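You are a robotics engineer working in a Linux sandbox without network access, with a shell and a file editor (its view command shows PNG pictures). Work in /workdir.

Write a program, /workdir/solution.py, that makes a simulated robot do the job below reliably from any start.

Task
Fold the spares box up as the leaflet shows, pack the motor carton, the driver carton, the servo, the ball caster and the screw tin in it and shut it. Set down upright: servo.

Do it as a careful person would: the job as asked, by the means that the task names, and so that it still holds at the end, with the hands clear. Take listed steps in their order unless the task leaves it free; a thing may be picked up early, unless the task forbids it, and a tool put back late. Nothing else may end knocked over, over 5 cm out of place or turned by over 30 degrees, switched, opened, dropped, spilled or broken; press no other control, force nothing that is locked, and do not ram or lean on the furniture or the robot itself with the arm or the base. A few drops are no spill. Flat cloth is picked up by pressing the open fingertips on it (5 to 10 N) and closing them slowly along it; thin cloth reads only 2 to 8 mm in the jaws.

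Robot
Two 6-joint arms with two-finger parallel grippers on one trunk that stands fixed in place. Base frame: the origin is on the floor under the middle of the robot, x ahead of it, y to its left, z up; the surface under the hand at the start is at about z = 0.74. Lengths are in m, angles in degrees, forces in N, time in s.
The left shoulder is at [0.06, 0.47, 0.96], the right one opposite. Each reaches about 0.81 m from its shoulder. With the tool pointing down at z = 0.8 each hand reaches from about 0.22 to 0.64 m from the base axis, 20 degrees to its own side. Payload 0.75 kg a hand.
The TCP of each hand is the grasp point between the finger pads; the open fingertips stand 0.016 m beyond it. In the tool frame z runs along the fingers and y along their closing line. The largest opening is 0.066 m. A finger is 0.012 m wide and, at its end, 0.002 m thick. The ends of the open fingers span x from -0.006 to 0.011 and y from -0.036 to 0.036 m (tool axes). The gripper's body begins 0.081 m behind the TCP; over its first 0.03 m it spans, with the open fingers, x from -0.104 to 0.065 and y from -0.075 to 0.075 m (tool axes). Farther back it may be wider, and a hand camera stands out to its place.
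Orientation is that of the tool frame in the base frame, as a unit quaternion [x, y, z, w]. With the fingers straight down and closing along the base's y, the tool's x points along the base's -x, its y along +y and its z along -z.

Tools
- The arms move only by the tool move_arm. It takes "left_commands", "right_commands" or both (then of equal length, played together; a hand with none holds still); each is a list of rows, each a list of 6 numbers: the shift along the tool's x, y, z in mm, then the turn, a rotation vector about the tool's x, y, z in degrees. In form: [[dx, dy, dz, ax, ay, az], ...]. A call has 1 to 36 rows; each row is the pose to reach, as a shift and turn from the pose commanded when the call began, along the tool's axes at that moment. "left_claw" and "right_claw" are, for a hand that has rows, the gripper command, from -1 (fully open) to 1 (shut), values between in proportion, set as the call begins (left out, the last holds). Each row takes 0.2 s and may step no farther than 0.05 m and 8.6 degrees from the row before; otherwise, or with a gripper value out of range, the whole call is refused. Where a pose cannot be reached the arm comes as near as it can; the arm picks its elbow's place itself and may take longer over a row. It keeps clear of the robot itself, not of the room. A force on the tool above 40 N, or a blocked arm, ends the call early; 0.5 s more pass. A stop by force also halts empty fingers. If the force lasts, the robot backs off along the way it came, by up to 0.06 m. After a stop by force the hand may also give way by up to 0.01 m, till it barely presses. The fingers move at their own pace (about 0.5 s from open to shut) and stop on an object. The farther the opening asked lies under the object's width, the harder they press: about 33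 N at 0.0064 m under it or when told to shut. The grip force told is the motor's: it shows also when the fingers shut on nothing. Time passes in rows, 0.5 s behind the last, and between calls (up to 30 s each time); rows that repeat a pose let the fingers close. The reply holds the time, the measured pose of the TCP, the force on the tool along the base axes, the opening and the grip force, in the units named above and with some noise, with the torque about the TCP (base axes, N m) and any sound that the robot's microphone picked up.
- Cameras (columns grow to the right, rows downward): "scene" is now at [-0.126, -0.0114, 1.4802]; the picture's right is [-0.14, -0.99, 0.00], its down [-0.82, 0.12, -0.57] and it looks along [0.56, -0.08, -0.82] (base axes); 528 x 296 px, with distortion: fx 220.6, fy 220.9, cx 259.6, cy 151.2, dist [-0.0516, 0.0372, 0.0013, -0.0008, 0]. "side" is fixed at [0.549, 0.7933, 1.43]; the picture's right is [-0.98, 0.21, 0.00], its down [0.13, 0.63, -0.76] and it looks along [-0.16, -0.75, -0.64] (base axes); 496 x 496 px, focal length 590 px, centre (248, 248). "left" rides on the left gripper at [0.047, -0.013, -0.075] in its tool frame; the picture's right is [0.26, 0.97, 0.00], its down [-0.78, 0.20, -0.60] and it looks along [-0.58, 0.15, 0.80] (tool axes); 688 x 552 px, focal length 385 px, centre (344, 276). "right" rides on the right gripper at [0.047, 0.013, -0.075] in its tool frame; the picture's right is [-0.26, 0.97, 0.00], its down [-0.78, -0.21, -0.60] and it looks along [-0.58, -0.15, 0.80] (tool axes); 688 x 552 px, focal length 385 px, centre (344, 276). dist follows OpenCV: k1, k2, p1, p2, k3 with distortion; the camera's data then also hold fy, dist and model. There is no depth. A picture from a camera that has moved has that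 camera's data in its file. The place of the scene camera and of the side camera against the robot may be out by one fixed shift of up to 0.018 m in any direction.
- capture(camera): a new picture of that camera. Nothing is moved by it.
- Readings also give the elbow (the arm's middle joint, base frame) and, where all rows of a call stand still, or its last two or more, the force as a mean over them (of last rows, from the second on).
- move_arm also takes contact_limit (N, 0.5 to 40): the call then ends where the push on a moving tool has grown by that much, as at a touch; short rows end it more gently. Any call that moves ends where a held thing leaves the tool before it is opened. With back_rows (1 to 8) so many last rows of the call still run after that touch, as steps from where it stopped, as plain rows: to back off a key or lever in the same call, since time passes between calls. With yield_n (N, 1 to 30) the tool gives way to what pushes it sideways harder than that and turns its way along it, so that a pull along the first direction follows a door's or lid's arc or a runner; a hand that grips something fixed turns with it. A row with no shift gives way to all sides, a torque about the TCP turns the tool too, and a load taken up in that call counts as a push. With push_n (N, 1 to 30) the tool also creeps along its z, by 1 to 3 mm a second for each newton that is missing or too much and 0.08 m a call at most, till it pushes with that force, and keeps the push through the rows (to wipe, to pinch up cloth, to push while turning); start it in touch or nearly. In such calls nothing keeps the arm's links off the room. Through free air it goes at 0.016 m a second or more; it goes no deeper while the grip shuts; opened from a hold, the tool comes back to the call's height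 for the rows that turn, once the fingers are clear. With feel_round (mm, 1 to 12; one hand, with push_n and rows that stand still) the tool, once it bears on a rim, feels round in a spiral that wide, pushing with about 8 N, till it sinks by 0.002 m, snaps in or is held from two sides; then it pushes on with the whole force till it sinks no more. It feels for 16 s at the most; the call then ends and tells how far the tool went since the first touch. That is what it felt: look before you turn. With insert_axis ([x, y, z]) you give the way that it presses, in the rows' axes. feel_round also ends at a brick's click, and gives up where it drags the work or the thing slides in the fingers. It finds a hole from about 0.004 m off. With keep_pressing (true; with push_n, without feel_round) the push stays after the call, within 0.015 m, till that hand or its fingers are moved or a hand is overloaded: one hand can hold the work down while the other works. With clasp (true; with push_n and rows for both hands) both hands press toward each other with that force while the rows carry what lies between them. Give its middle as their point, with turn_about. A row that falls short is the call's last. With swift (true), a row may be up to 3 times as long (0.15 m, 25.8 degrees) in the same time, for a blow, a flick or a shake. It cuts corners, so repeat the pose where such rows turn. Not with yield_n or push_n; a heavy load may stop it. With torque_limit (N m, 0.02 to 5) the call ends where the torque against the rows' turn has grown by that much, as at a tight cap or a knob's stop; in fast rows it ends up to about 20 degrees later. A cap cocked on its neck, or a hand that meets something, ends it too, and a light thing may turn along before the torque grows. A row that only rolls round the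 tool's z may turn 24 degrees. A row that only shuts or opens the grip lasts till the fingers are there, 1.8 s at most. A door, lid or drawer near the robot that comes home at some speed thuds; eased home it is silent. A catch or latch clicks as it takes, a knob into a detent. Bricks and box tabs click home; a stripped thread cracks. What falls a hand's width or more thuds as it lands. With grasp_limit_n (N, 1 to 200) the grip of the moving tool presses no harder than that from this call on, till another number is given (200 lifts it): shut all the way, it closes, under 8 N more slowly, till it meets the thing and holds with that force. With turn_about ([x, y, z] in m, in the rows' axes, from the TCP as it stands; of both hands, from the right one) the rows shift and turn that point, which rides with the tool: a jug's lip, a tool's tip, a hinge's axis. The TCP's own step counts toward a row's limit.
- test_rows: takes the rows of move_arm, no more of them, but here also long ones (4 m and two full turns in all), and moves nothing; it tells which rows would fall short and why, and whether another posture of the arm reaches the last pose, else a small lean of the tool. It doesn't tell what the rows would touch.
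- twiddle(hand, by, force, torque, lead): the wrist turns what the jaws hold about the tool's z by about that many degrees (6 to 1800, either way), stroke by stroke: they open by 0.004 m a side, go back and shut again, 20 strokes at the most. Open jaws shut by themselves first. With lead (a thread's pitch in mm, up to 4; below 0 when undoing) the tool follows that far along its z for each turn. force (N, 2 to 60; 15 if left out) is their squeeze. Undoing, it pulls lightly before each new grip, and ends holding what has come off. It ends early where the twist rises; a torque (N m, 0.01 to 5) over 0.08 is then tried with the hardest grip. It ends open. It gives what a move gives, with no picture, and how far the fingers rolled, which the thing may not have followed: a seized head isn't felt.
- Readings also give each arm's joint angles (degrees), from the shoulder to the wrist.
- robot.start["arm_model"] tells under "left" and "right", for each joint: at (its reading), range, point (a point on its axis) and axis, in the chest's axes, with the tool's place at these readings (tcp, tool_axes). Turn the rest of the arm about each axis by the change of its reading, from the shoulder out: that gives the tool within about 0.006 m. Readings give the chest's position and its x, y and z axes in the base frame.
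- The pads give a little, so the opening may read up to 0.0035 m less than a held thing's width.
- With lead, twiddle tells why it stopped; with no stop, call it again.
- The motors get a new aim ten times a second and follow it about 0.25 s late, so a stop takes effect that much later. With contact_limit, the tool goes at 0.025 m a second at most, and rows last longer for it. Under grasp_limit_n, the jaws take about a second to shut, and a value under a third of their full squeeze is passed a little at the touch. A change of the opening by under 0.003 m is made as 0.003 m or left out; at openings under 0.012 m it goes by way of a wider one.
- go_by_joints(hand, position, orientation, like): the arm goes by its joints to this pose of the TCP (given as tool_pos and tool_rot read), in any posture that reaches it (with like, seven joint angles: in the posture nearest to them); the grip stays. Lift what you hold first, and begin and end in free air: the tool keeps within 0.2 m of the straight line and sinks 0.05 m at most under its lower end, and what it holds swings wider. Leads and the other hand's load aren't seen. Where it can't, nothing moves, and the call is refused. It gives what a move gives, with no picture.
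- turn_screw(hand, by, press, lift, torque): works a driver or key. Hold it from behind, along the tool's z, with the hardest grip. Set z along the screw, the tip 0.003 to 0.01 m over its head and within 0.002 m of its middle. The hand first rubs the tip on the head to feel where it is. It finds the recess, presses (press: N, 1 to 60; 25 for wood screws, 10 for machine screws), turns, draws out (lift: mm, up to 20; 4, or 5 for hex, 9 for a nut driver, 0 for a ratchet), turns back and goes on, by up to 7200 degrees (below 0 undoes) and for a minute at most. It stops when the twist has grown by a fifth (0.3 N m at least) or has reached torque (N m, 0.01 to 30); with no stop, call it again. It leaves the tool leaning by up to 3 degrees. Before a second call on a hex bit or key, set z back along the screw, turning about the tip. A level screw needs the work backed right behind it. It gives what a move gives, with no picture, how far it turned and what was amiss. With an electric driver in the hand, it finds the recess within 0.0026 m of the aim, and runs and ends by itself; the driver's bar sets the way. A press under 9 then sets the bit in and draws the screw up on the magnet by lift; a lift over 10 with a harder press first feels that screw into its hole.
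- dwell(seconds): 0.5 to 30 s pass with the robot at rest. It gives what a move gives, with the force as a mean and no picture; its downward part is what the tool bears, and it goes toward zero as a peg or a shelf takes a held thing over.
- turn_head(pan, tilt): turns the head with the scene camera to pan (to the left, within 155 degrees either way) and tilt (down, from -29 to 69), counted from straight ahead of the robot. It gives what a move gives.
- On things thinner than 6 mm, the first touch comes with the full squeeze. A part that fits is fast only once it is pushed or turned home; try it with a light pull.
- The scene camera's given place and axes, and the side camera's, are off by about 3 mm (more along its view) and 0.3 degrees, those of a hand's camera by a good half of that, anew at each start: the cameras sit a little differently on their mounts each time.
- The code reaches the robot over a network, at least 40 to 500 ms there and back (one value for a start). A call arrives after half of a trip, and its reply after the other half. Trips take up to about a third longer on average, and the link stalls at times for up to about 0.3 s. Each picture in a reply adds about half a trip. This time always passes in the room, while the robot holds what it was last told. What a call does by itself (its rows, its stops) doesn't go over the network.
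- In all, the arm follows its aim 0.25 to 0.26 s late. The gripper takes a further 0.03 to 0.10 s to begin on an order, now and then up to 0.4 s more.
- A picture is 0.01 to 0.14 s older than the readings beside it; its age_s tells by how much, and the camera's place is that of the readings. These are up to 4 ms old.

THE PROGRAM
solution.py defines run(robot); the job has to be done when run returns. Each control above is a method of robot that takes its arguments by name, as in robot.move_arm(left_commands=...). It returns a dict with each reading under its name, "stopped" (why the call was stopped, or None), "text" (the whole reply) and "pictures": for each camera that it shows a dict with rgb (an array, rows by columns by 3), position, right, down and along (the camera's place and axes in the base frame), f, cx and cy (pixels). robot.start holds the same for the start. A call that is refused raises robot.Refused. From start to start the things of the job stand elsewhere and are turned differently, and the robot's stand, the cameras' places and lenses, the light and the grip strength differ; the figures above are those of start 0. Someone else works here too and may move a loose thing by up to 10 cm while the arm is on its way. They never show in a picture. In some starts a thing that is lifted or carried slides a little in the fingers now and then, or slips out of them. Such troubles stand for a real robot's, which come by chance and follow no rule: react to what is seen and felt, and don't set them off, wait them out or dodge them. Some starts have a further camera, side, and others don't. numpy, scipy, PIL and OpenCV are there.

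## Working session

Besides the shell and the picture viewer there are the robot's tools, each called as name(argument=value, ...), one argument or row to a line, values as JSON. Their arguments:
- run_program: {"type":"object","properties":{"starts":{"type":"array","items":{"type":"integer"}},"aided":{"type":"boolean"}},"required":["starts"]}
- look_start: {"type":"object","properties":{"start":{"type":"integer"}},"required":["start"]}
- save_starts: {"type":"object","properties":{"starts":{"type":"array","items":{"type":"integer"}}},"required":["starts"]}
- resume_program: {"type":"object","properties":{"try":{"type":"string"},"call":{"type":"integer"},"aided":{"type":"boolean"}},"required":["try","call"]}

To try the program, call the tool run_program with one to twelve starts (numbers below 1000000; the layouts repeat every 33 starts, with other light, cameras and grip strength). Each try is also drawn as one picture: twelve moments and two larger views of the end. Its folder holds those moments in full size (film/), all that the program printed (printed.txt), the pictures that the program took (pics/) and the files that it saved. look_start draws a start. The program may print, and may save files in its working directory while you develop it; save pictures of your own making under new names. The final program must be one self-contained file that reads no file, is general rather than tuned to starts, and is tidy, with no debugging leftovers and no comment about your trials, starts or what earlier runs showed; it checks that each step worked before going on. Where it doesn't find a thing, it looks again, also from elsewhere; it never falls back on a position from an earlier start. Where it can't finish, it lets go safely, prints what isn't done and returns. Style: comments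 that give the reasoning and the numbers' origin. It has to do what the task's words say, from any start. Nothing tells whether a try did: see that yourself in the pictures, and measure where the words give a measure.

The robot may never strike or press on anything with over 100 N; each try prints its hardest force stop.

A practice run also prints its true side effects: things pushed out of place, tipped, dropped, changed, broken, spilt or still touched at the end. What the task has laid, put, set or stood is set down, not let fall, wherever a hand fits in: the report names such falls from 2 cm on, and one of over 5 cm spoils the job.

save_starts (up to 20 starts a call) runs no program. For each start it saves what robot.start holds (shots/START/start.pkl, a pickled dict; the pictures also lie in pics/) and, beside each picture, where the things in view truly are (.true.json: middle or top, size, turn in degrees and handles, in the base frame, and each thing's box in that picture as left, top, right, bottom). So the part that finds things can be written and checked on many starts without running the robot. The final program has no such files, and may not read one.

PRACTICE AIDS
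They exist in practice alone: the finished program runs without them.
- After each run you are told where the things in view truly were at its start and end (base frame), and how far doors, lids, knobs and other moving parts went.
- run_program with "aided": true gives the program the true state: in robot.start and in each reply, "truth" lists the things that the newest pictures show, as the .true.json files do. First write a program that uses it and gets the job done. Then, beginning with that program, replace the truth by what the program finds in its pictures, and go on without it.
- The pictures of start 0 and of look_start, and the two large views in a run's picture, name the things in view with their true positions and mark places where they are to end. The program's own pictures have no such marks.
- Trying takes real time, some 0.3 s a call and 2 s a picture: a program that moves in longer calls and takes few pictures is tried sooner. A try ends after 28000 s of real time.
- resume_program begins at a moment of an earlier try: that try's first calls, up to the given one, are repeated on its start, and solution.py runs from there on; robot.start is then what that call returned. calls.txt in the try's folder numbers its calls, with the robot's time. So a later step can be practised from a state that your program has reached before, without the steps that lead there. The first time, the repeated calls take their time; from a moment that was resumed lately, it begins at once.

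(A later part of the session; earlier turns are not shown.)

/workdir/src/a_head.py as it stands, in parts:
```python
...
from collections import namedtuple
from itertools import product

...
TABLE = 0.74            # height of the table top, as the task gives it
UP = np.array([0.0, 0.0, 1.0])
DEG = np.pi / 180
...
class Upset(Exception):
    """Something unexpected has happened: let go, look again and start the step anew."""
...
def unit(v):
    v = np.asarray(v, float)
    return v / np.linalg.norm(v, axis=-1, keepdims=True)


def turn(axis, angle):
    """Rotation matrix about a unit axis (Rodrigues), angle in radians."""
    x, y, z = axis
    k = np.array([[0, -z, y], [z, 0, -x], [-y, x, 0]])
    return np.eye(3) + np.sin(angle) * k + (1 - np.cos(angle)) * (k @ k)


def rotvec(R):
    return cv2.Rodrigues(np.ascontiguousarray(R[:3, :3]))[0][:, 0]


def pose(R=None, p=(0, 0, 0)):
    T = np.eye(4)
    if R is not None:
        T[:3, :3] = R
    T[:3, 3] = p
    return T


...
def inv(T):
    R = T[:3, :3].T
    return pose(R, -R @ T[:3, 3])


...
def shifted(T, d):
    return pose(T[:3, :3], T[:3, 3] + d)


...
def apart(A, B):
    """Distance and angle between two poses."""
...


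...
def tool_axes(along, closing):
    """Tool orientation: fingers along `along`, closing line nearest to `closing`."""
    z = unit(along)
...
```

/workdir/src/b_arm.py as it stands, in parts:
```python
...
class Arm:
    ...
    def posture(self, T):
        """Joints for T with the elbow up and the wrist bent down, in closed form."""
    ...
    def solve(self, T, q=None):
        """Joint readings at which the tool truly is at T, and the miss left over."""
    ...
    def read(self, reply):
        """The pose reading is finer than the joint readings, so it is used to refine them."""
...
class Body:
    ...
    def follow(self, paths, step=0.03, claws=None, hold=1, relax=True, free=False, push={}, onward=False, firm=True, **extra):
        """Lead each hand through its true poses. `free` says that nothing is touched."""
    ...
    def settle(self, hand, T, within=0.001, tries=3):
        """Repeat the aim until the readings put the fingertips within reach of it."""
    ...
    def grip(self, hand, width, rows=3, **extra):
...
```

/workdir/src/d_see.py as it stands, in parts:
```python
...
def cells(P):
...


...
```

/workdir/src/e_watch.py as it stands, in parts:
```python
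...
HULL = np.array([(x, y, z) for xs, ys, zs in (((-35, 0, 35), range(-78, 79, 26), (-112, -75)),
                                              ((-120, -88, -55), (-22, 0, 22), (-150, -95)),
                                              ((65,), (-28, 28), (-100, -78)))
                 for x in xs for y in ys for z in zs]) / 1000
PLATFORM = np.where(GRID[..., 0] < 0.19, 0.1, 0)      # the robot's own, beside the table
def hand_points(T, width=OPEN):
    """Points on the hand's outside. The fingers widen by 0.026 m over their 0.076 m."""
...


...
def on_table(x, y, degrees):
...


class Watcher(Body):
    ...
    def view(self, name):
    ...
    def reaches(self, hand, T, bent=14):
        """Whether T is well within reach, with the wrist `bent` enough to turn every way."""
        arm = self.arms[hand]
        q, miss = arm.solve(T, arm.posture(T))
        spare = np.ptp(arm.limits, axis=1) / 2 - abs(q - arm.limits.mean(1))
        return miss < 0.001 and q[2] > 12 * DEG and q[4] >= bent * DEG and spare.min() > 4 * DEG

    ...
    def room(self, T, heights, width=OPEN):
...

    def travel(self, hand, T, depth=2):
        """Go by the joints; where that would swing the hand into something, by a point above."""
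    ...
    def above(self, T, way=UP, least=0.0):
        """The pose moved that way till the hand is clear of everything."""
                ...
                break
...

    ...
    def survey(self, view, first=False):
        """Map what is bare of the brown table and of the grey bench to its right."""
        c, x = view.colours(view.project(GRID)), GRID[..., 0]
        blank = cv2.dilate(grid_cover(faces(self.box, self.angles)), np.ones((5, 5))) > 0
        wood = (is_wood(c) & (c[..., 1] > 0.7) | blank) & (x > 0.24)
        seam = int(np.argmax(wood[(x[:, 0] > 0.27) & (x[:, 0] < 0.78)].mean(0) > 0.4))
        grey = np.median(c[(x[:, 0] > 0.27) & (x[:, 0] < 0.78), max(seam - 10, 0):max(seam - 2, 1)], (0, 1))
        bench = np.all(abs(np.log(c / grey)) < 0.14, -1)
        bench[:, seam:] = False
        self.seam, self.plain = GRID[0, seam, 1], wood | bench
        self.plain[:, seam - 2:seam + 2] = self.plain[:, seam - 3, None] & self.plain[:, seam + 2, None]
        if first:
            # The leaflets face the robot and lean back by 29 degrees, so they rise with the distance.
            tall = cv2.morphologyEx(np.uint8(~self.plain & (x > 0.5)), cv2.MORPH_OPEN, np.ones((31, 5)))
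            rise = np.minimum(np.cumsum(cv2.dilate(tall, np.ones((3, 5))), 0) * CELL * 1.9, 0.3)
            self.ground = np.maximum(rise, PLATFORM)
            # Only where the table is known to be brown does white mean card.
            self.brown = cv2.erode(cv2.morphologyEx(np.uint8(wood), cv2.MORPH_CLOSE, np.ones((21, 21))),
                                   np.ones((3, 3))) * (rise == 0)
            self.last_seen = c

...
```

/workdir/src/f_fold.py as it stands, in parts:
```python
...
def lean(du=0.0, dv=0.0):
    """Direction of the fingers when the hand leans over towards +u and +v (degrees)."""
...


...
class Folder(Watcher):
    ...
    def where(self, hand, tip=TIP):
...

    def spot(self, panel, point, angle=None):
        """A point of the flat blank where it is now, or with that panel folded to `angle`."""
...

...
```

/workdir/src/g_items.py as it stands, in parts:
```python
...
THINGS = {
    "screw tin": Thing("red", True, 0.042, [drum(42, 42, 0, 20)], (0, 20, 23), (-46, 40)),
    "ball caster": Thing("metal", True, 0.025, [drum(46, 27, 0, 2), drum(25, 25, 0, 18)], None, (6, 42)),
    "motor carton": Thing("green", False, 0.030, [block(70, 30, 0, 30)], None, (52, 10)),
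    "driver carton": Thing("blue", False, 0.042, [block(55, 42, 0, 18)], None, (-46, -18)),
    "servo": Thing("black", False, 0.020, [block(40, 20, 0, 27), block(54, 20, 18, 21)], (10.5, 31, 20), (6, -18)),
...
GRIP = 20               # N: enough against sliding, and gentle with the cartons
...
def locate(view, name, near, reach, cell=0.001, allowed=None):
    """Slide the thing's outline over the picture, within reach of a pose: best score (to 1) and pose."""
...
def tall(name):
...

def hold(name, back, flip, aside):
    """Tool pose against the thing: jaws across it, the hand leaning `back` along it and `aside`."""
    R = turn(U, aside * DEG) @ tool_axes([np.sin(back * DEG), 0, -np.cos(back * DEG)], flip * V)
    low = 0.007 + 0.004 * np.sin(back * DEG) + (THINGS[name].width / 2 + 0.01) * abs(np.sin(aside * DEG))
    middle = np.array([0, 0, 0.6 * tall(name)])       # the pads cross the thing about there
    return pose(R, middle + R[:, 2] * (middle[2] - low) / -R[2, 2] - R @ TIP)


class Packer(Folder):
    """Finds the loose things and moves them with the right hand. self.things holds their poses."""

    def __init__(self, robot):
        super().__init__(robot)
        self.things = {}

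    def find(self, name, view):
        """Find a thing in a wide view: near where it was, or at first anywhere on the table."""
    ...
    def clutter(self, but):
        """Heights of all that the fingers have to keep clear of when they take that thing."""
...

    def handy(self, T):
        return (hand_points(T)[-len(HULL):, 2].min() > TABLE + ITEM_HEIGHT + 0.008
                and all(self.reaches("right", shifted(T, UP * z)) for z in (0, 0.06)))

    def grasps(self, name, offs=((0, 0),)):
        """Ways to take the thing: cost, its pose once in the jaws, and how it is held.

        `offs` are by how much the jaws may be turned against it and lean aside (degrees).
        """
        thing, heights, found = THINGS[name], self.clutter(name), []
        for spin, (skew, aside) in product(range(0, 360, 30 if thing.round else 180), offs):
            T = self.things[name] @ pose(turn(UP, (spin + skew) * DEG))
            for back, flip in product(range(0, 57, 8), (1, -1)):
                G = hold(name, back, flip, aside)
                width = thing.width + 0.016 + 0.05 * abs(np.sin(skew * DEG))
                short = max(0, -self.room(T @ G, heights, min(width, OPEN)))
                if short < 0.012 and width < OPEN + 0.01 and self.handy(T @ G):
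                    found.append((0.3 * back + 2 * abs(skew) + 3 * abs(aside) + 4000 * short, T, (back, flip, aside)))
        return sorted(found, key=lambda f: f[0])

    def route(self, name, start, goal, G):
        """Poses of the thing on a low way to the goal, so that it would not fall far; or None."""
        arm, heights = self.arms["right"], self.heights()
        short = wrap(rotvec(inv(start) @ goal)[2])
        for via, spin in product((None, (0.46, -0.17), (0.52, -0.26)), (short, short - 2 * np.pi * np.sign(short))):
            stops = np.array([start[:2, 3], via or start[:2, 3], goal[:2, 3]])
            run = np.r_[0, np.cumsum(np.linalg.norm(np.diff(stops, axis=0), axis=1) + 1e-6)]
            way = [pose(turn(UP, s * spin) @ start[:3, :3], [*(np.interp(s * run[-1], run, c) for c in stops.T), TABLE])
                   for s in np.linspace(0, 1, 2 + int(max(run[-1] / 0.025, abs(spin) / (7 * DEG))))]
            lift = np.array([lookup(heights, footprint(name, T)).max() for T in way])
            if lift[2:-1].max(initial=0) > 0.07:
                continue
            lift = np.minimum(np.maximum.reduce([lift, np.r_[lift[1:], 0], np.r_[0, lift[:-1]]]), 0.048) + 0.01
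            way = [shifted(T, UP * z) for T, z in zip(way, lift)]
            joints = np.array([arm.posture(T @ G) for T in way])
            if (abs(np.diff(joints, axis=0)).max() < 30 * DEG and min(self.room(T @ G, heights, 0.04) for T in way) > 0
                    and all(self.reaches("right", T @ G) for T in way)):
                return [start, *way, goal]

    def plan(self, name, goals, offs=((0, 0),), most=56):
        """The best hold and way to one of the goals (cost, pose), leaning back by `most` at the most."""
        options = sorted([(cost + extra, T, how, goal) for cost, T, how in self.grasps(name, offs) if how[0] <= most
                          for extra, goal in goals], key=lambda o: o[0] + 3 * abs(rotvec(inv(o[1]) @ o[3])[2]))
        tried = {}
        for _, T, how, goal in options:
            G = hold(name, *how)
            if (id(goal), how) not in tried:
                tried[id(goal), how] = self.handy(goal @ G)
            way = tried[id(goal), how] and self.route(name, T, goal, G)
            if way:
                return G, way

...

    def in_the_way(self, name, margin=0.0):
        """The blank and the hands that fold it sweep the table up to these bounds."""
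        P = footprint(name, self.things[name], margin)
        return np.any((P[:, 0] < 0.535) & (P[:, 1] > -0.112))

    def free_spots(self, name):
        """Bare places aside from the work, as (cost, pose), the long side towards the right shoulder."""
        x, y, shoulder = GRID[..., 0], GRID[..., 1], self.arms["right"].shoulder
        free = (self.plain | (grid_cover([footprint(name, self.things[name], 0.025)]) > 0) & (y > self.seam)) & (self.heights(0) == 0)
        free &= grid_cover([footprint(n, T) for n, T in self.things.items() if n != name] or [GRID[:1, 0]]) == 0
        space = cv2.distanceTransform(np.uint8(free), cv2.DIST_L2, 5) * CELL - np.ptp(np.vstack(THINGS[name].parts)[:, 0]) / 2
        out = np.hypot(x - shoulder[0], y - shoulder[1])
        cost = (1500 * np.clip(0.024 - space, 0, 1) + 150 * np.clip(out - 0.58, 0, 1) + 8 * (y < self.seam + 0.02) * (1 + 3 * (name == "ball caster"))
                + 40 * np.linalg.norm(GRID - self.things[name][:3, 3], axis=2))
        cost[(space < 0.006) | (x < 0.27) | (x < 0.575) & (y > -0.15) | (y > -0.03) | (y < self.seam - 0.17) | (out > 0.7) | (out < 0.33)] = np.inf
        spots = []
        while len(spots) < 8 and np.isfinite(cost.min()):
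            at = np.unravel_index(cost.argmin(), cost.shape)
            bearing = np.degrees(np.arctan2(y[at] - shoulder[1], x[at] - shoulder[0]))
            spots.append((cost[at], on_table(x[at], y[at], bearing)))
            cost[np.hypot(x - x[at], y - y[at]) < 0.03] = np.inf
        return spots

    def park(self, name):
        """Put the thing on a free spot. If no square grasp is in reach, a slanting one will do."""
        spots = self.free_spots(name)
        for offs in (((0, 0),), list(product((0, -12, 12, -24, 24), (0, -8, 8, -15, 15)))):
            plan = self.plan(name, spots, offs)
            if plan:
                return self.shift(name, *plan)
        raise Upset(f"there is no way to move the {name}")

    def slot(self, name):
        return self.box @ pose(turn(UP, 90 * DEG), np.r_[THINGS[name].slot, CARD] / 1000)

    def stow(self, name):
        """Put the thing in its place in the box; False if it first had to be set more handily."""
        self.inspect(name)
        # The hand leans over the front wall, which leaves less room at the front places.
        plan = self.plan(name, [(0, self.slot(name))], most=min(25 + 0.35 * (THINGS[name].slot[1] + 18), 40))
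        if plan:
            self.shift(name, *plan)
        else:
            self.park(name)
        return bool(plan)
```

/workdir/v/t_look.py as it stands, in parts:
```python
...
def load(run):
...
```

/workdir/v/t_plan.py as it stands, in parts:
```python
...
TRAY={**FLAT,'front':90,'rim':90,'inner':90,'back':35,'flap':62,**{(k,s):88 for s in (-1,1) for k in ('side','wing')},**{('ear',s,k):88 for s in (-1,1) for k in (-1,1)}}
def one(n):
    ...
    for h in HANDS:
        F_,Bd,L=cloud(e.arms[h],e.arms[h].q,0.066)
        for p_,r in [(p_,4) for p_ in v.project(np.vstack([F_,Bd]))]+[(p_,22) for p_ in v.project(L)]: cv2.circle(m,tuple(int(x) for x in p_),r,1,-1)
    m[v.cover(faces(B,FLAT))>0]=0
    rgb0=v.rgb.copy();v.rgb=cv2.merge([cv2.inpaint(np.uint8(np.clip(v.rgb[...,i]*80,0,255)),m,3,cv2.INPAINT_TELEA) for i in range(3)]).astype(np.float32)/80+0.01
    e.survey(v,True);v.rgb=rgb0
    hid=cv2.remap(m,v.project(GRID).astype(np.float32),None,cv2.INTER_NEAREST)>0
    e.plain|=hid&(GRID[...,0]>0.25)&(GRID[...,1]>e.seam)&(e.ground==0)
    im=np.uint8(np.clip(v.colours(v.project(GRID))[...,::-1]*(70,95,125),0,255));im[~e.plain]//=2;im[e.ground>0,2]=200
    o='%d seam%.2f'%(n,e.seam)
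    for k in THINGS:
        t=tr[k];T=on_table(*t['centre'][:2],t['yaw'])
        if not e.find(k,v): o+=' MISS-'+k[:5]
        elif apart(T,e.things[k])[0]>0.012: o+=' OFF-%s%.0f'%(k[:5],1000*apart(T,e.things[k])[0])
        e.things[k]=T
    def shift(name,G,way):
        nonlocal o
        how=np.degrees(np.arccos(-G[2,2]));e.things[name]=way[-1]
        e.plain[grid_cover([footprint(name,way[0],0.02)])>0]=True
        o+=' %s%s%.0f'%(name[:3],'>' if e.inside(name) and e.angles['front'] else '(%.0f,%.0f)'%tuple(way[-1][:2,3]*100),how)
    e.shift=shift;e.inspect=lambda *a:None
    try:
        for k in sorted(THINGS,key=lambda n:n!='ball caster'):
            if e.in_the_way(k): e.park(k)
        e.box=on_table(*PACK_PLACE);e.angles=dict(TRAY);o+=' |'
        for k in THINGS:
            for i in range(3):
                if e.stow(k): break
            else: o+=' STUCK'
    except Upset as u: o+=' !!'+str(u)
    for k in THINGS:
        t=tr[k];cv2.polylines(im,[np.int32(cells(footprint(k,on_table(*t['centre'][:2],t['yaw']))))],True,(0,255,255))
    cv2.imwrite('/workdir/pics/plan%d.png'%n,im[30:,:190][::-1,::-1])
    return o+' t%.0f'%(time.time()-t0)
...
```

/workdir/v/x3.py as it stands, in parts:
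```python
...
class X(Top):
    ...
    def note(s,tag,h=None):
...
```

```bash
cd /workdir; python3 - <<'E'
p='src/e_watch.py';s=open(p).read()
a=s.index("            tall = cv2.morphologyEx(np.uint8(~self.plain & (x > 0.5))");b=s.index("            self.ground = np.maximum(rise, PLATFORM)")
s=s[:a]+'''            tall = cv2.morphologyEx(np.uint8(~self.plain & (x > 0.5)), cv2.MORPH_OPEN, np.ones((25, 25)))
            foot = np.float32(np.where(tall.any(0), x[tall.argmax(0), 0], 9))[None]
            foot[foot > cv2.erode(foot, np.ones((1, 25))) + 0.014] = 9     # slanting edges are only perspective
            rise = np.clip(1.9 * (x + 0.008 - cv2.erode(foot, np.ones((1, 3)))), 0, 0.3)
'''+s[b:]
open(p,'w').write(s)

p='src/g_items.py';s=open(p).read()
a=s.index('def hold(name');b=s.index('class Packer')
s=s[:a]+'''def hold(name, width, back, flip, aside):
    """Tool pose with the jaws along y round the thing, the hand leaning `back` along x and `aside`."""
    R = turn(U, aside * DEG) @ tool_axes([np.sin(back * DEG), 0, -np.cos(back * DEG)], flip * V)
    low = 0.007 + 0.004 * np.sin(back * DEG) + (width / 2 + 0.01) * abs(np.sin(aside * DEG))
    middle = np.array([0, 0, max(0.6 * tall(name), low + 0.004)])       # the pads cross the thing about there
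    return pose(R, middle + R[:, 2] * (middle[2] - low) / -R[2, 2] - R @ TIP)


# The thing's pose once it is in the jaws, the tool's pose against it, its width between the pads,
# the opening that goes round it, and the hand's lean.
Grasp = namedtuple("Grasp", "cost start tool width opening lean")


'''+s[b:]
a=s.index('    def handy(');b=s.index('    def route(')
s=s[:a]+'''    def handy(self, T):
        return (hand_points(T)[-len(HULL):, 2].min() > TABLE + 0.015
                and all(self.reaches("right", shifted(T, UP * z)) for z in (0, 0.06)))

    def grasps(self, name, square):
        """Ways to take the thing: `square` across it, or else end to end or at a slant."""
        thing, heights, found = THINGS[name], self.clutter(name), []
        slants = [(0, 0)] if square else list(product((0,) if thing.round else range(-36, 37, 12), (0, -8, 8, -15, 15)))
        out = unit((self.things[name][:3, 3] - self.arms["right"].shoulder) * (1, 1, 0))
        for spin, (skew, aside) in product(range(0, 360, 30 if thing.round else 180 if square else 90), slants):
            endwise = spin % 180 and not thing.round
            width = np.ptp(np.vstack(thing.parts)[:, 0]) if endwise else thing.width
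            opening = (width + 0.01 * (2 - bool(endwise))) / np.cos(skew * DEG) + 0.012 * abs(np.tan(skew * DEG))
            # The closing jaws turn the thing square to them.
            start, facing = self.things[name] @ pose(turn(UP, skew * DEG)), pose(turn(UP, spin * DEG))
            if opening > OPEN + 0.006 or (start @ facing)[:3, 0] @ out < -0.3:
                continue
            for back, flip in product(range(0, 57, 8), (1, -1)):
                G = facing @ hold(name, width, back, flip, aside)
                short = max(0, -self.room(start @ G, heights, min(opening, OPEN)))
                if short < 0.012 and self.handy(start @ G):
                    cost = 0.3 * back + 1.5 * abs(skew) + 3 * abs(aside) + 20 * bool(endwise) + 4000 * short
                    # A round thing has no side of its own: it is taken to face the hand.
                    found.append(Grasp(cost, start @ facing, inv(facing) @ G, width, opening, back) if not endwise
                                 else Grasp(cost, start, G, width, opening, back))
        return found

'''+s[b:]
a=s.index('    def plan(');b=s.index('    def in_the_way(')
s=s[:a]+'''    def plan(self, name, grasps, goals, heights=None):
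        """The best grasp and way to one of the goals (cost, pose)."""
        options = sorted(product(grasps, goals),
                         key=lambda o: o[0].cost + o[1][0] + 3 * abs(rotvec(inv(o[0].start) @ o[1][1])[2]))
        fitting = ((grasp, goal) for grasp, (_, goal) in options[:1500]
                   if (heights is None or self.room(goal @ grasp.tool, heights, grasp.width + 0.012) > 0)
                   and self.handy(goal @ grasp.tool))
        for grasp, goal in islice(fitting, 40):
            way = self.route(name, grasp.start, goal, grasp.tool)
            if way:
                return grasp, way

    def shift(self, name, grasp, way):
        """Take the thing and carry it along the way."""
        hand, arm, G = "right", self.arms["right"], grasp.tool
        T = grasp.start @ G
        self.rise(hand)
        self.travel(hand, self.above(T, least=0.06))
        score, seen = locate(self.view(hand), name, self.things[name], 0.02)
        self.note("before %s %.2f %.1f" % (name, score, 1000 * apart(seen, self.things[name])[0]))
        if score < 0.3 or apart(seen, self.things[name])[0] > 0.012:
            raise Upset(f"the {name} has been moved")
        self.follow({hand: [shifted(T, UP * 0.035)]}, claws={hand: grasp.opening}, free=True)
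        self.follow({hand: [T]}, step=0.01)
        if not self.settle(hand, T, 0.002, 2) and apart(arm.now, T)[0] > 0.006:
            raise Upset(f"the fingers do not get down beside the {name}")
        self.grip(hand, 0, rows=6, grasp_limit_n=GRIP)
        self.note("got", hand)
        if not grasp.width - 0.005 < arm.width < grasp.opening - 0.005:
            raise Upset(f"the {name} is not between the fingers")
        self.load, held = name, min(arm.width, grasp.width)
        self.follow({hand: [W @ G for W in way[1:-1]]}, step=0.025, hold=0, relax=False)
        self.note("over", hand)
        if arm.width < held - 0.012:
            raise Upset(f"the {name} has slipped")
        self.follow({hand: [shifted(way[-1] @ G, UP * 0.012)]}, step=0.015, hold=0, relax=False, onward=True)
        self.follow({hand: [way[-1] @ G]}, step=0.004, onward=True)
        self.settle(hand, way[-1] @ G, 0.003, 1)
        self.note("put", hand)
        self.load, self.things[name] = None, way[-1]
        self.grip(hand, max(arm.width, grasp.width) + 0.009, grasp_limit_n=200)
        self.rise(hand)

'''+s[b:]
a=s.index('    def park(');b=s.index('    def slot(')
s=s[:a]+'''    def park(self, name):
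        """Put the thing on a free spot. If no square grasp is in reach, a slanting one will do."""
        spots = self.free_spots(name)
        for square in (True, False):
            plan = self.plan(name, self.grasps(name, square), spots, self.clutter(name))
            if plan:
                return self.shift(name, *plan)
        raise Upset(f"there is no way to move the {name}")

'''+s[b:]
s=s.replace('''        plan = self.plan(name, [(0, self.slot(name))], most=min(25 + 0.35 * (THINGS[name].slot[1] + 18), 40))
''','''        most = min(25 + 0.35 * (THINGS[name].slot[1] + 18), 40)
        plan = self.plan(name, [g for g in self.grasps(name, True) if g.lean <= most], [(0, self.slot(name))])
''')
open(p,'w').write(s)
p='src/a_head.py';s=open(p).read();s=s.replace("import product","import islice, product");open(p,'w').write(s)
p='v/t_plan.py';s=open(p).read()
s=s.replace("def shift(name,G,way):","def shift(name,g,way):").replace("how=np.degrees(np.arccos(-G[2,2]));","how=np.degrees(np.arccos(-g.tool[2,2]));sk=0 if THINGS[name].round else (rotvec(inv(e.things[name])@g.start)[2]/DEG+90)%180-90;")
s=s.replace("%tuple(way[-1][:2,3]*100),how)","%tuple(way[-1][:2,3]*100),how)+('s%.0f'%sk if abs(sk)>1 else '')+('E' if g.width>THINGS[name].width else '')")
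s=s.replace("    im=np.uint8(","""    e.ground[(GRID[...,1]<-0.02)&(GRID[...,1]>e.seam-0.19)&(GRID[...,0]>0.2)&(e.ground[:,[int(cells(np.array([0,.05,0]))[0])]]+0.03<e.ground)]=0
    e.ground[(GRID[...,1]<e.seam+.03)&(GRID[...,1]>e.seam-0.19)&(GRID[...,0]>0.2)]=0
    e.plain|=(GRID[...,0]>0.62)&(GRID[...,0]<0.78)&(GRID[...,1]<e.seam+.03)&(GRID[...,1]>e.seam-0.19)
    im=np.uint8(""")
open(p,'w').write(s)
E
cd v; OMP_NUM_THREADS=1 python3 t_plan.py | sed -e 's/ MISS-[a-z]*//g; s/ OFF-[a-z0-9]*//g'
```

```text
0 seam-0.23 bal(48,-16)0 ser(40,-17)0 | scr>0 bal>8 mot(61,-9)40 mot>24 dri>24 ser>0 t5
1 seam-0.33 | scr>0 bal>8 mot(55,-17)33s-36 mot>8 dri>0 ser>0 t9
2 seam-0.23 scr(30,-15)0 | scr>0 bal>8 mot>8 dri(44,-15)49s12 dri>0 ser>0 t13
3 seam-0.23 ser(39,-23)0 | scr>0 bal>8 mot>32 dri>0 ser>0 t3
4 seam-0.23 bal(37,-15)0 dri(46,-15)0 | scr>0 bal>8 mot(64,-17)40 mot>24 dri>0 ser>0 t3
5 seam-0.18 bal(40,-15)0 scr(47,-15)0 mot(58,-4)32 dri(54,-15)8 ser(30,-15)0 | scr>0 bal>8 mot>32 dri>0 ser>0 t4
6 seam-0.23 mot(44,-15)0 ser(49,-21)0 | scr>0 bal>40 mot>8 dri>16 ser>0 t3
7 seam-0.18 bal(38,-16)0 scr(44,-18)0 ser(67,-35)16 | scr>0 bal>8 mot>16 dri>0 ser>16 t4
8 seam-0.17 scr(34,-15)0 dri(46,-28)0 ser(54,-21)0 | scr>0 bal>8 mot(61,-15)33s-36 mot>16 dri>0 ser>0 t15
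9 seam-0.23 bal(67,-21)24 scr(65,-31)8 dri(67,-14)40s12 ser(71,-35)24 | scr>8 bal>24 mot>16 dri(67,-21)40 dri>24 ser>24 t14
10 seam-0.23 bal(29,-15)0 | scr>0 bal>8 mot(63,-21)32s36 mot>16 dri>0 ser>0 t14
11 seam-0.12 bal(49,-23)0 scr(29,-17)0 mot(66,-26)16 ser(65,-19)24 | scr>0 bal>8 mot>16 dri>24 ser>24 t4
12 seam-0.23 389 scr(45,-18)0 dri(52,-17)16 | scr>0 bal>8 mot>0 dri>0 ser>16 t3
13 seam-0.23 scr(29,-15)0 ser(46,-15)0 | scr>0 bal>8 mot>32 dri>16 ser>0 t3
14 seam-0.23 | scr>0 bal>8 mot(62,-14)40 mot>24 dri>0 ser>0 t3
15 seam-0.28 | scr>0 bal>8 mot>0 dri>0 ser>0 t3
16 seam-0.27 | scr>0 bal>8 mot>0 dri>0 ser>8 t3
17 seam-0.28 | scr>0 bal>8 mot>8 dri>0 ser>0 t2
18 seam-0.17 bal(35,-15)0 scr(28,-15)0 ser(58,-11)16 | scr>0 bal>8 !!there is no way to move the motor carton t8
19 seam-0.17 bal(35,-15)0 scr(28,-15)0 ser(61,-29)0 | scr>0 bal>8 mot(58,-15)17s12 mot>8 dri>0 ser>0 t16
20 seam-0.23 | scr>0 bal>8 mot>0 dri(55,-20)22s-12E dri>0 ser>0 t5
21 seam-0.18 bal(29,-16)0 scr(38,-15)0 dri(66,-16)32s-12 ser(46,-31)0 | scr>0 bal>8 mot>0 dri(58,-15)32 dri>16 ser>0 t11
22 seam-0.23 mot(47,-16)0 | scr>0 bal>8 mot>8 dri(57,-21)24E dri>0 ser>8 t9
23 seam-0.18 scr(35,-15)0 mot(62,-31)24 dri(45,-15)0 | scr>0 bal>8 mot>8 dri>0 ser>16 t4
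24 seam-0.23 | scr>0 bal>8 mot>0 dri>0 ser>8 t3
25 seam-0.27 | scr>0 bal>8 mot>0 dri>0 ser>0 t3
26 seam-0.28 scr(55,-19)0 dri(49,-15)0 | scr>0 bal>8 mot(57,-19)33s24 mot>8 dri>0 ser>0 t15
27 seam-0.23 dri(55,-16)0 | scr>0 bal>8 mot(62,-21)33s36 mot>16 dri>0 ser>0 t11
28 seam-0.27 | scr>0 bal>8 mot>0 dri(55,-21)24E dri>0 ser>0 t10
29 seam-0.13 bal(58,-11)16 scr(56,-17)0 mot(66,-27)24 dri(64,-16)24 !!there is no way to move the servo t21
30 seam-0.33 | scr>0 bal>16 mot>0 dri>0 ser(54,-21)32E ser>0 t14
31 seam-0.13 bal(61,-11)24 scr(60,-22)8 mot(58,-3)32 dri(67,-24)24 | scr>0 bal>24 mot>32 dri>24 ser>24 t8
32 seam-0.23 ser(53,-15)0 | scr>0 bal>8 mot>16 dri(61,-17)32 dri>16 ser>0 t3
```

```bash
cd /workdir/v; cat > t_plan2.py <<'E'
from t_plan import *
import t_plan
P0=Packer.park
def park(s,name):
    try: return P0(s,name)
    except Upset:
        g=s.grasps(name,False);sp=s.free_spots(name);print(name,len(s.grasps(name,True)),len(g),[(round(c),T[:2,3].round(2).tolist()) for c,T in sp]);print(sorted([(round(x.cost),x.lean) for x in g])[:8])
        T0=s.things[name];out=unit((T0[:3,3]-s.arms['right'].shoulder)*(1,1,0));H=s.clutter(name)
        for skew in (-48,-36,36,48):
            for back in (40,48,56,64):
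                o=''
                for spin in (0,180):
                    T=T0@pose(turn(UP,(skew+spin)*DEG))
                    if T[:3,0]@out<0.3: continue
                    for aside in (-8,0,8):
                        for flip in (1,-1):
                            G=T@hold(name,.03,back,flip,aside);a=s.arms['right'];q,m=a.solve(G,a.posture(G))
                            o+=' | m%.0f e%.0f w%.0f r%.0f h%.0f'%(m*1000,q[2]/DEG,q[4]/DEG,1000*s.room(G,H),1000*(hand_points(G)[-len(HULL):,2].min()-TABLE))
                if o: print(skew,back,o)
        raise
Packer.park=park
for n in sys.argv[1:]: print(one(int(n)))
E
OMP_NUM_THREADS=1 python3 t_plan2.py 18 29
```

```text
motor carton 0 0 [(11, [0.37, -0.15]), (12, [0.34, -0.15]), (13, [0.31, -0.15]), (18, [0.61, -0.29]), (19, [0.61, -0.26]), (20, [0.66, -0.13]), (22, [0.58, -0.03]), (22, [0.64, -0.24])]
[]
-48 40  | m183 e2 w81 r5 h42 | m86 e12 w63 r-1 h15 | m55 e6 w72 r6 h43 | m41 e10 w69 r1 h14 | m171 e31 w67 r5 h42 | m130 e6 w78 r-1 h15
-48 48  | m29 e19 w59 r0 h28 | m50 e20 w59 r-12 h-8 | m219 e2 w77 r1 h28 | m220 e2 w80 r-9 h-9 | m94 e6 w75 r5 h28 | m92 e8 w74 r-8 h-8
-48 56  | m61 e22 w58 r-7 h13 | m65 e23 w58 r-30 h-30 | m227 e2 w81 r-6 h13 | m232 e2 w84 r-31 h-31 | m243 e2 w78 r2 h13 | m244 e2 w81 r-30 h-30
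-48 64  | m66 e23 w59 r-15 h-2 | m66 e23 w59 r-52 h-52 | m246 e2 w84 r-14 h-2 | m254 e2 w86 r-53 h-53 | m252 e2 w81 r-6 h-2 | m257 e2 w84 r-52 h-52
-36 40  | m76 e6 w73 r-5 h42 | m59 e6 w73 r-12 h15 | m133 e2 w80 r6 h43 | m179 e31 w69 r-8 h14 | m160 e2 w87 r5 h42 | m161 e2 w87 r-1 h15
-36 48  | m202 e30 w65 r-9 h28 | m58 e10 w71 r-17 h-8 | m147 e6 w78 r1 h28 | m145 e6 w78 r-14 h-9 | m221 e25 w77 r-0 h28 | m161 e2 w85 r-8 h-8
-36 56  | m246 e2 w78 r-14 h13 | m252 e2 w79 r-30 h-30 | m135 e6 w77 r-6 h13 | m122 e6 w77 r-31 h-31 | m198 e33 w72 r-5 h13 | m221 e31 w74 r-30 h-30
-36 64  | m266 e2 w80 r-19 h-2 | m273 e2 w81 r-52 h-52 | m128 e6 w77 r-14 h-2 | m292 e2 w79 r-53 h-53 | m172 e6 w81 r-10 h-2 | m163 e6 w81 r-52 h-52
36 40  | m58 e9 w69 r-35 h42 | m205 e2 w77 r-33 h15 | m186 e2 w80 r-13 h43 | m42 e19 w59 r-33 h14 | m39 e31 w48 r-15 h42 | m25 e34 w47 r-33 h15
36 48  | m201 e2 w82 r-22 h28 | m39 e18 w62 r-56 h-8 | m108 e29 w52 r-15 h28 | m84 e29 w52 r-56 h-9 | m12 e39 w43 r-18 h28 | m9 e41 w42 r-56 h-8
36 56  | m61 e22 w57 r-9 h13 | m88 e27 w56 r-78 h-30 | m80 e33 w49 r-19 h13 | m78 e35 w49 r-79 h-31 | m14 e43 w42 r-21 h13 | m19 e44 w42 r-78 h-30
36 64  | m107 e33 w54 r-12 h-2 | m107 e35 w54 r-93 h-52 | m89 e37 w49 r-18 h-2 | m94 e38 w49 r-77 h-53 | m38 e45 w44 r-24 h-2 | m48 e45 w45 r-52 h-52
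48 40  | m130 e35 w51 r3 h42 | m75 e26 w54 r-33 h15 | m46 e30 w47 r-3 h43 | m23 e35 w45 r-34 h14 | m0 e43 w36 r-15 h42 | m0 e46 w34 r-33 h15
48 48  | m37 e35 w46 r2 h28 | m23 e39 w45 r-56 h-8 | m0 e42 w38 r-8 h28 | m0 e45 w36 r-57 h-9 | m0 e51 w29 r-11 h28 | m0 e53 w28 r-56 h-8
48 56  | m8 e44 w41 r-3 h13 | m4 e47 w40 r-78 h-30 | m0 e48 w34 r-13 h13 | m0 e50 w34 r-79 h-31 | m0 e56 w27 r-16 h13 | m0 e57 w27 r-78 h-30
48 64  | m10 e49 w40 r-8 h-2 | m14 e51 w40 r-75 h-52 | m4 e51 w35 r-18 h-2 | m11 e52 w35 r-77 h-53 | m0 e58 w31 r-22 h-2 | m0 e58 w32 r-93 h-52
18 seam-0.17 MISS-servo bal(35,-15)0 scr(28,-15)0 ser(58,-11)16 | scr>0 bal>8 !!there is no way to move the motor carton t15
servo 0 3 [(28, [0.63, -0.06]), (36, [0.64, -0.09]), (42, [0.71, -0.2]), (44, [0.45, -0.15]), (51, [0.66, -0.22]), (67, [0.73, -0.29])]
[(92, 48), (95, 48), (113, 48)]
36 40  | m33 e32 w40 r5 h42 | m2 e38 w36 r5 h15 | m22 e34 w36 r6 h43 | m0 e40 w32 r6 h14 | m0 e39 w31 r5 h42 | m0 e44 w28 r5 h15
36 48  | m0 e46 w25 r5 h28 | m0 e50 w23 r-8 h-8 | m0 e47 w20 r6 h28 | m0 e51 w18 r-9 h-9 | m0 e51 w16 r5 h28 | m0 e54 w13 r-8 h-8
36 56  | m0 e55 w16 r5 h13 | m0 e57 w16 r-30 h-30 | m0 e55 w10 r6 h13 | m0 e57 w10 r-31 h-31 | m0 e58 w4 r5 h13 | m0 e60 w4 r-30 h-30
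36 64  | m0 e59 w18 r-2 h-2 | m0 e61 w19 r-52 h-52 | m0 e59 w14 r-2 h-2 | m0 e60 w15 r-53 h-53 | m0 e62 w13 r-2 h-2 | m0 e63 w14 r-52 h-52
48 40  | m0 e38 w33 r5 h42 | m7 e43 w29 r5 h15 | m12 e35 w34 r6 h43 | m0 e41 w30 r6 h14 | m8 e36 w35 r5 h42 | m0 e41 w32 r5 h15
48 48  | m0 e51 w16 r5 h28 | m0 e54 w14 r-8 h-8 | m0 e49 w17 r6 h28 | m0 e52 w15 r-9 h-9 | m0 e49 w20 r5 h28 | m0 e53 w17 r-8 h-8
48 56  | m0 e58 w3 r5 h13 | m0 e60 w3 r-30 h-30 | m0 e56 w4 r6 h13 | m0 e58 w3 r-31 h-31 | m0 e57 w9 r5 h13 | m0 e59 w9 r-30 h-30
48 64  | m0 e62 w11 r-2 h-2 | m1 e63 w13 r-52 h-52 | m0 e60 w11 r-2 h-2 | m0 e61 w12 r-53 h-53 | m0 e61 w13 r-2 h-2 | m0 e63 w15 r-52 h-52
29 seam-0.13 MISS-servo bal(58,-11)16 scr(56,-17)0 mot(66,-27)24 dri(64,-16)24 !!there is no way to move the servo t31
```

```bash
cd /workdir/v; OMP_NUM_THREADS=1 python3 - <<'E'
from t_plan import *
st=pickle.load(open('/workdir/shots/29/start.pkl','rb'));a=Arm(st,'right')
print(np.degrees(a.limits).round(),a.points.round(3),np.degrees(a.q0))
for r in (0.5,0.55,0.57,0.58,0.59,0.6,0.605,0.61):
    T=pose(tool_axes(-Z,V),[0.06+r*.8,-.47+r*.6,0.765]);q0=a.posture(T);q,m=a.solve(T,q0);print(r,np.degrees(q0).round(),np.degrees(q).round(),round(m*1000))
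E
```

```text
[[-175.  175.]
 [-104.   70.]
 [   2.  178.]
 [-175.  175.]
 [-105.  126.]
 [-175.  175.]] [[ 0.06  -0.47   0.912]
 [ 0.06  -0.47   0.96 ]
 [ 0.143 -0.318  1.212]
 [ 0.238 -0.144  1.236]
 [ 0.286 -0.056  1.248]
 [ 0.285 -0.057  1.143]] [61.39 23.29 59.9   0.07 97.53 61.31]
0.5 [37. 44. 80.  0. 56. 37.] [37. 44. 80.  0. 56. 37.] 0
0.55 [37. 54. 61.  0. 65. 37.] [37. 54. 61.  0. 65. 37.] 0
0.57 [37. 59. 51.  0. 70. 37.] [37. 59. 51.  0. 70. 37.] 0
0.58 [37. 62. 45.  0. 74. 37.] [37. 62. 45.  0. 74. 37.] 0
0.59 [37. 65. 38.  0. 77. 37.] [37. 65. 38.  0. 77. 37.] 0
0.6 [37. 70. 27.  0. 83. 37.] [37. 70. 27.  0. 82. 37.] 4
0.605 [37. 70. 21.  0. 89. 37.] [37. 70. 21.  0. 86. 37.] 41
0.61 [37. 70. 17.  0. 93. 37.] [ 37.  70.   2.   0. 105.  37.] 136
```

```bash
cd /workdir; python3 - <<'E'
p='src/e_watch.py';s=open(p).read()
s=s.replace("return miss < 0.001 and q[2] > 12 * DEG and q[4] >= bent * DEG and spare.min() > 4 * DEG","return miss < 0.001 and q[4] >= bent * DEG and np.all(spare > np.radians([4, 2, 10, 4, 4, 4]))")
open(p,'w').write(s)
p='src/g_items.py';s=open(p).read()
s=s.replace('''        while len(spots) < 8 and''','''        while len(spots) < 30 and''')
s=s.replace('''            spots.append((cost[at], on_table(x[at], y[at], bearing)))
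''','''            # A hand that leans far back can only come near with the wrist turned aside.
            spots += [(cost[at] + abs(a) * (0.1 + 0.6 * (out[at] > 0.58)), on_table(x[at], y[at], bearing + a))
                      for a in (0, -45, 45)]
''')
s=s.replace("range(-36, 37, 12)","range(-45, 46, 15)")
s=s.replace("opening = (width + 0.01 * (2 - bool(endwise))) / np.cos(skew * DEG) + 0.012 * abs(np.tan(skew * DEG))","opening = (width + 0.01) / np.cos(skew * DEG) + 0.012 * abs(np.tan(skew * DEG))")
s=s.replace("if opening > OPEN + 0.006 or","if opening > OPEN + 0.003 or")
s=s.replace("""                continue
            for back, flip in""","""                continue
            opening = min(opening + 0.008, OPEN)
            for back, flip in""").replace("heights, min(opening, OPEN))","heights, opening)")
s=s.replace("arm.width < grasp.opening - 0.005","arm.width < grasp.opening - 0.004")
open(p,'w').write(s)
p='v/t_plan.py';s=open(p).read()
a=s.index("        for k in sorted(THINGS");b=s.index("    except Upset as u")
s=s[:a]+'''        def passes(todo,f):
            nonlocal o
            for _ in range(4):
                for k in list(todo):
                    try:
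                        if f(k): todo.remove(k)
                    except Upset: o+=' no-'+k[:3]
            if todo: o+=' STUCK'
        passes(sorted(THINGS,key=lambda n:n!='ball caster'),lambda k:not e.in_the_way(k) or e.park(k))
        e.box=on_table(*PACK_PLACE);e.angles=dict(TRAY);o+=' |'
        passes(list(THINGS),e.stow)
'''+s[b:]
open(p,'w').write(s)
E
cd v; OMP_NUM_THREADS=1 python3 t_plan.py 1 2 8 9 10 18 19 21 26 27 29 30 31 | sed -e 's/ MISS-[a-z]*//g; s/ OFF-[a-z0-9]*//g'
```

```text
1 seam-0.33 | scr>0 bal>0 mot(55,-17)28s-15 dri>0 ser>0 mot>8 t8
2 seam-0.23 scr(30,-15)0 | scr>0 bal>0 mot>0 dri(44,-15)40 ser>0 dri>0 t4
8 seam-0.17 scr(34,-15)0 dri(46,-28)0 ser(54,-21)0 | scr>0 bal>0 mot(43,-15)32s-45 dri>0 ser>0 mot>0 t14
9 seam-0.23 bal(67,-21)24 scr(65,-31)8 dri(67,-14)40s15 ser(71,-35)24 | scr>8 bal>24 mot>8 dri(67,-21)40 ser>24 dri>24 t17
10 seam-0.23 bal(29,-15)0 | scr>0 bal>0 mot(63,-21)35 dri>0 ser>0 mot>16 t16
18 seam-0.17 bal(35,-15)0 scr(28,-15)0 ser(58,-11)16 | scr>0 bal>0 mot(37,-15)49s45 dri>0 ser>16 mot>0 t9
19 seam-0.17 bal(35,-15)0 scr(28,-15)0 ser(61,-29)0 | scr>0 bal>0 mot(36,-15)15 dri>0 ser>0 mot>8 t14
21 seam-0.18 bal(29,-16)0 scr(38,-15)0 dri(46,-31)40 ser(59,-15)16 | scr>0 bal>0 mot>0 dri>0 ser>16 t4
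26 seam-0.28 scr(55,-19)0 dri(49,-15)0 | scr>0 bal>0 mot(57,-19)33s15 dri>0 ser>0 mot>8 t13
27 seam-0.23 dri(55,-16)0 | scr>0 bal>0 mot(62,-21)32s45 dri>0 ser>0 mot>16 t10
29 seam-0.13 bal(58,-11)16 scr(56,-17)0 mot(66,-27)24 dri(64,-16)24 ser(63,-6)42s30 | scr>0 bal>16 mot>16 dri>24 ser(58,-8)40 ser>24 t19
30 seam-0.33 | scr>0 bal>16 mot>0 dri>0 ser(57,-19)24E ser>0 t10
31 seam-0.13 bal(61,-11)24 scr(60,-22)8 mot(58,-3)32 dri(67,-24)16 | scr>0 bal>24 mot>32 dri>16 ser>8 t7
```

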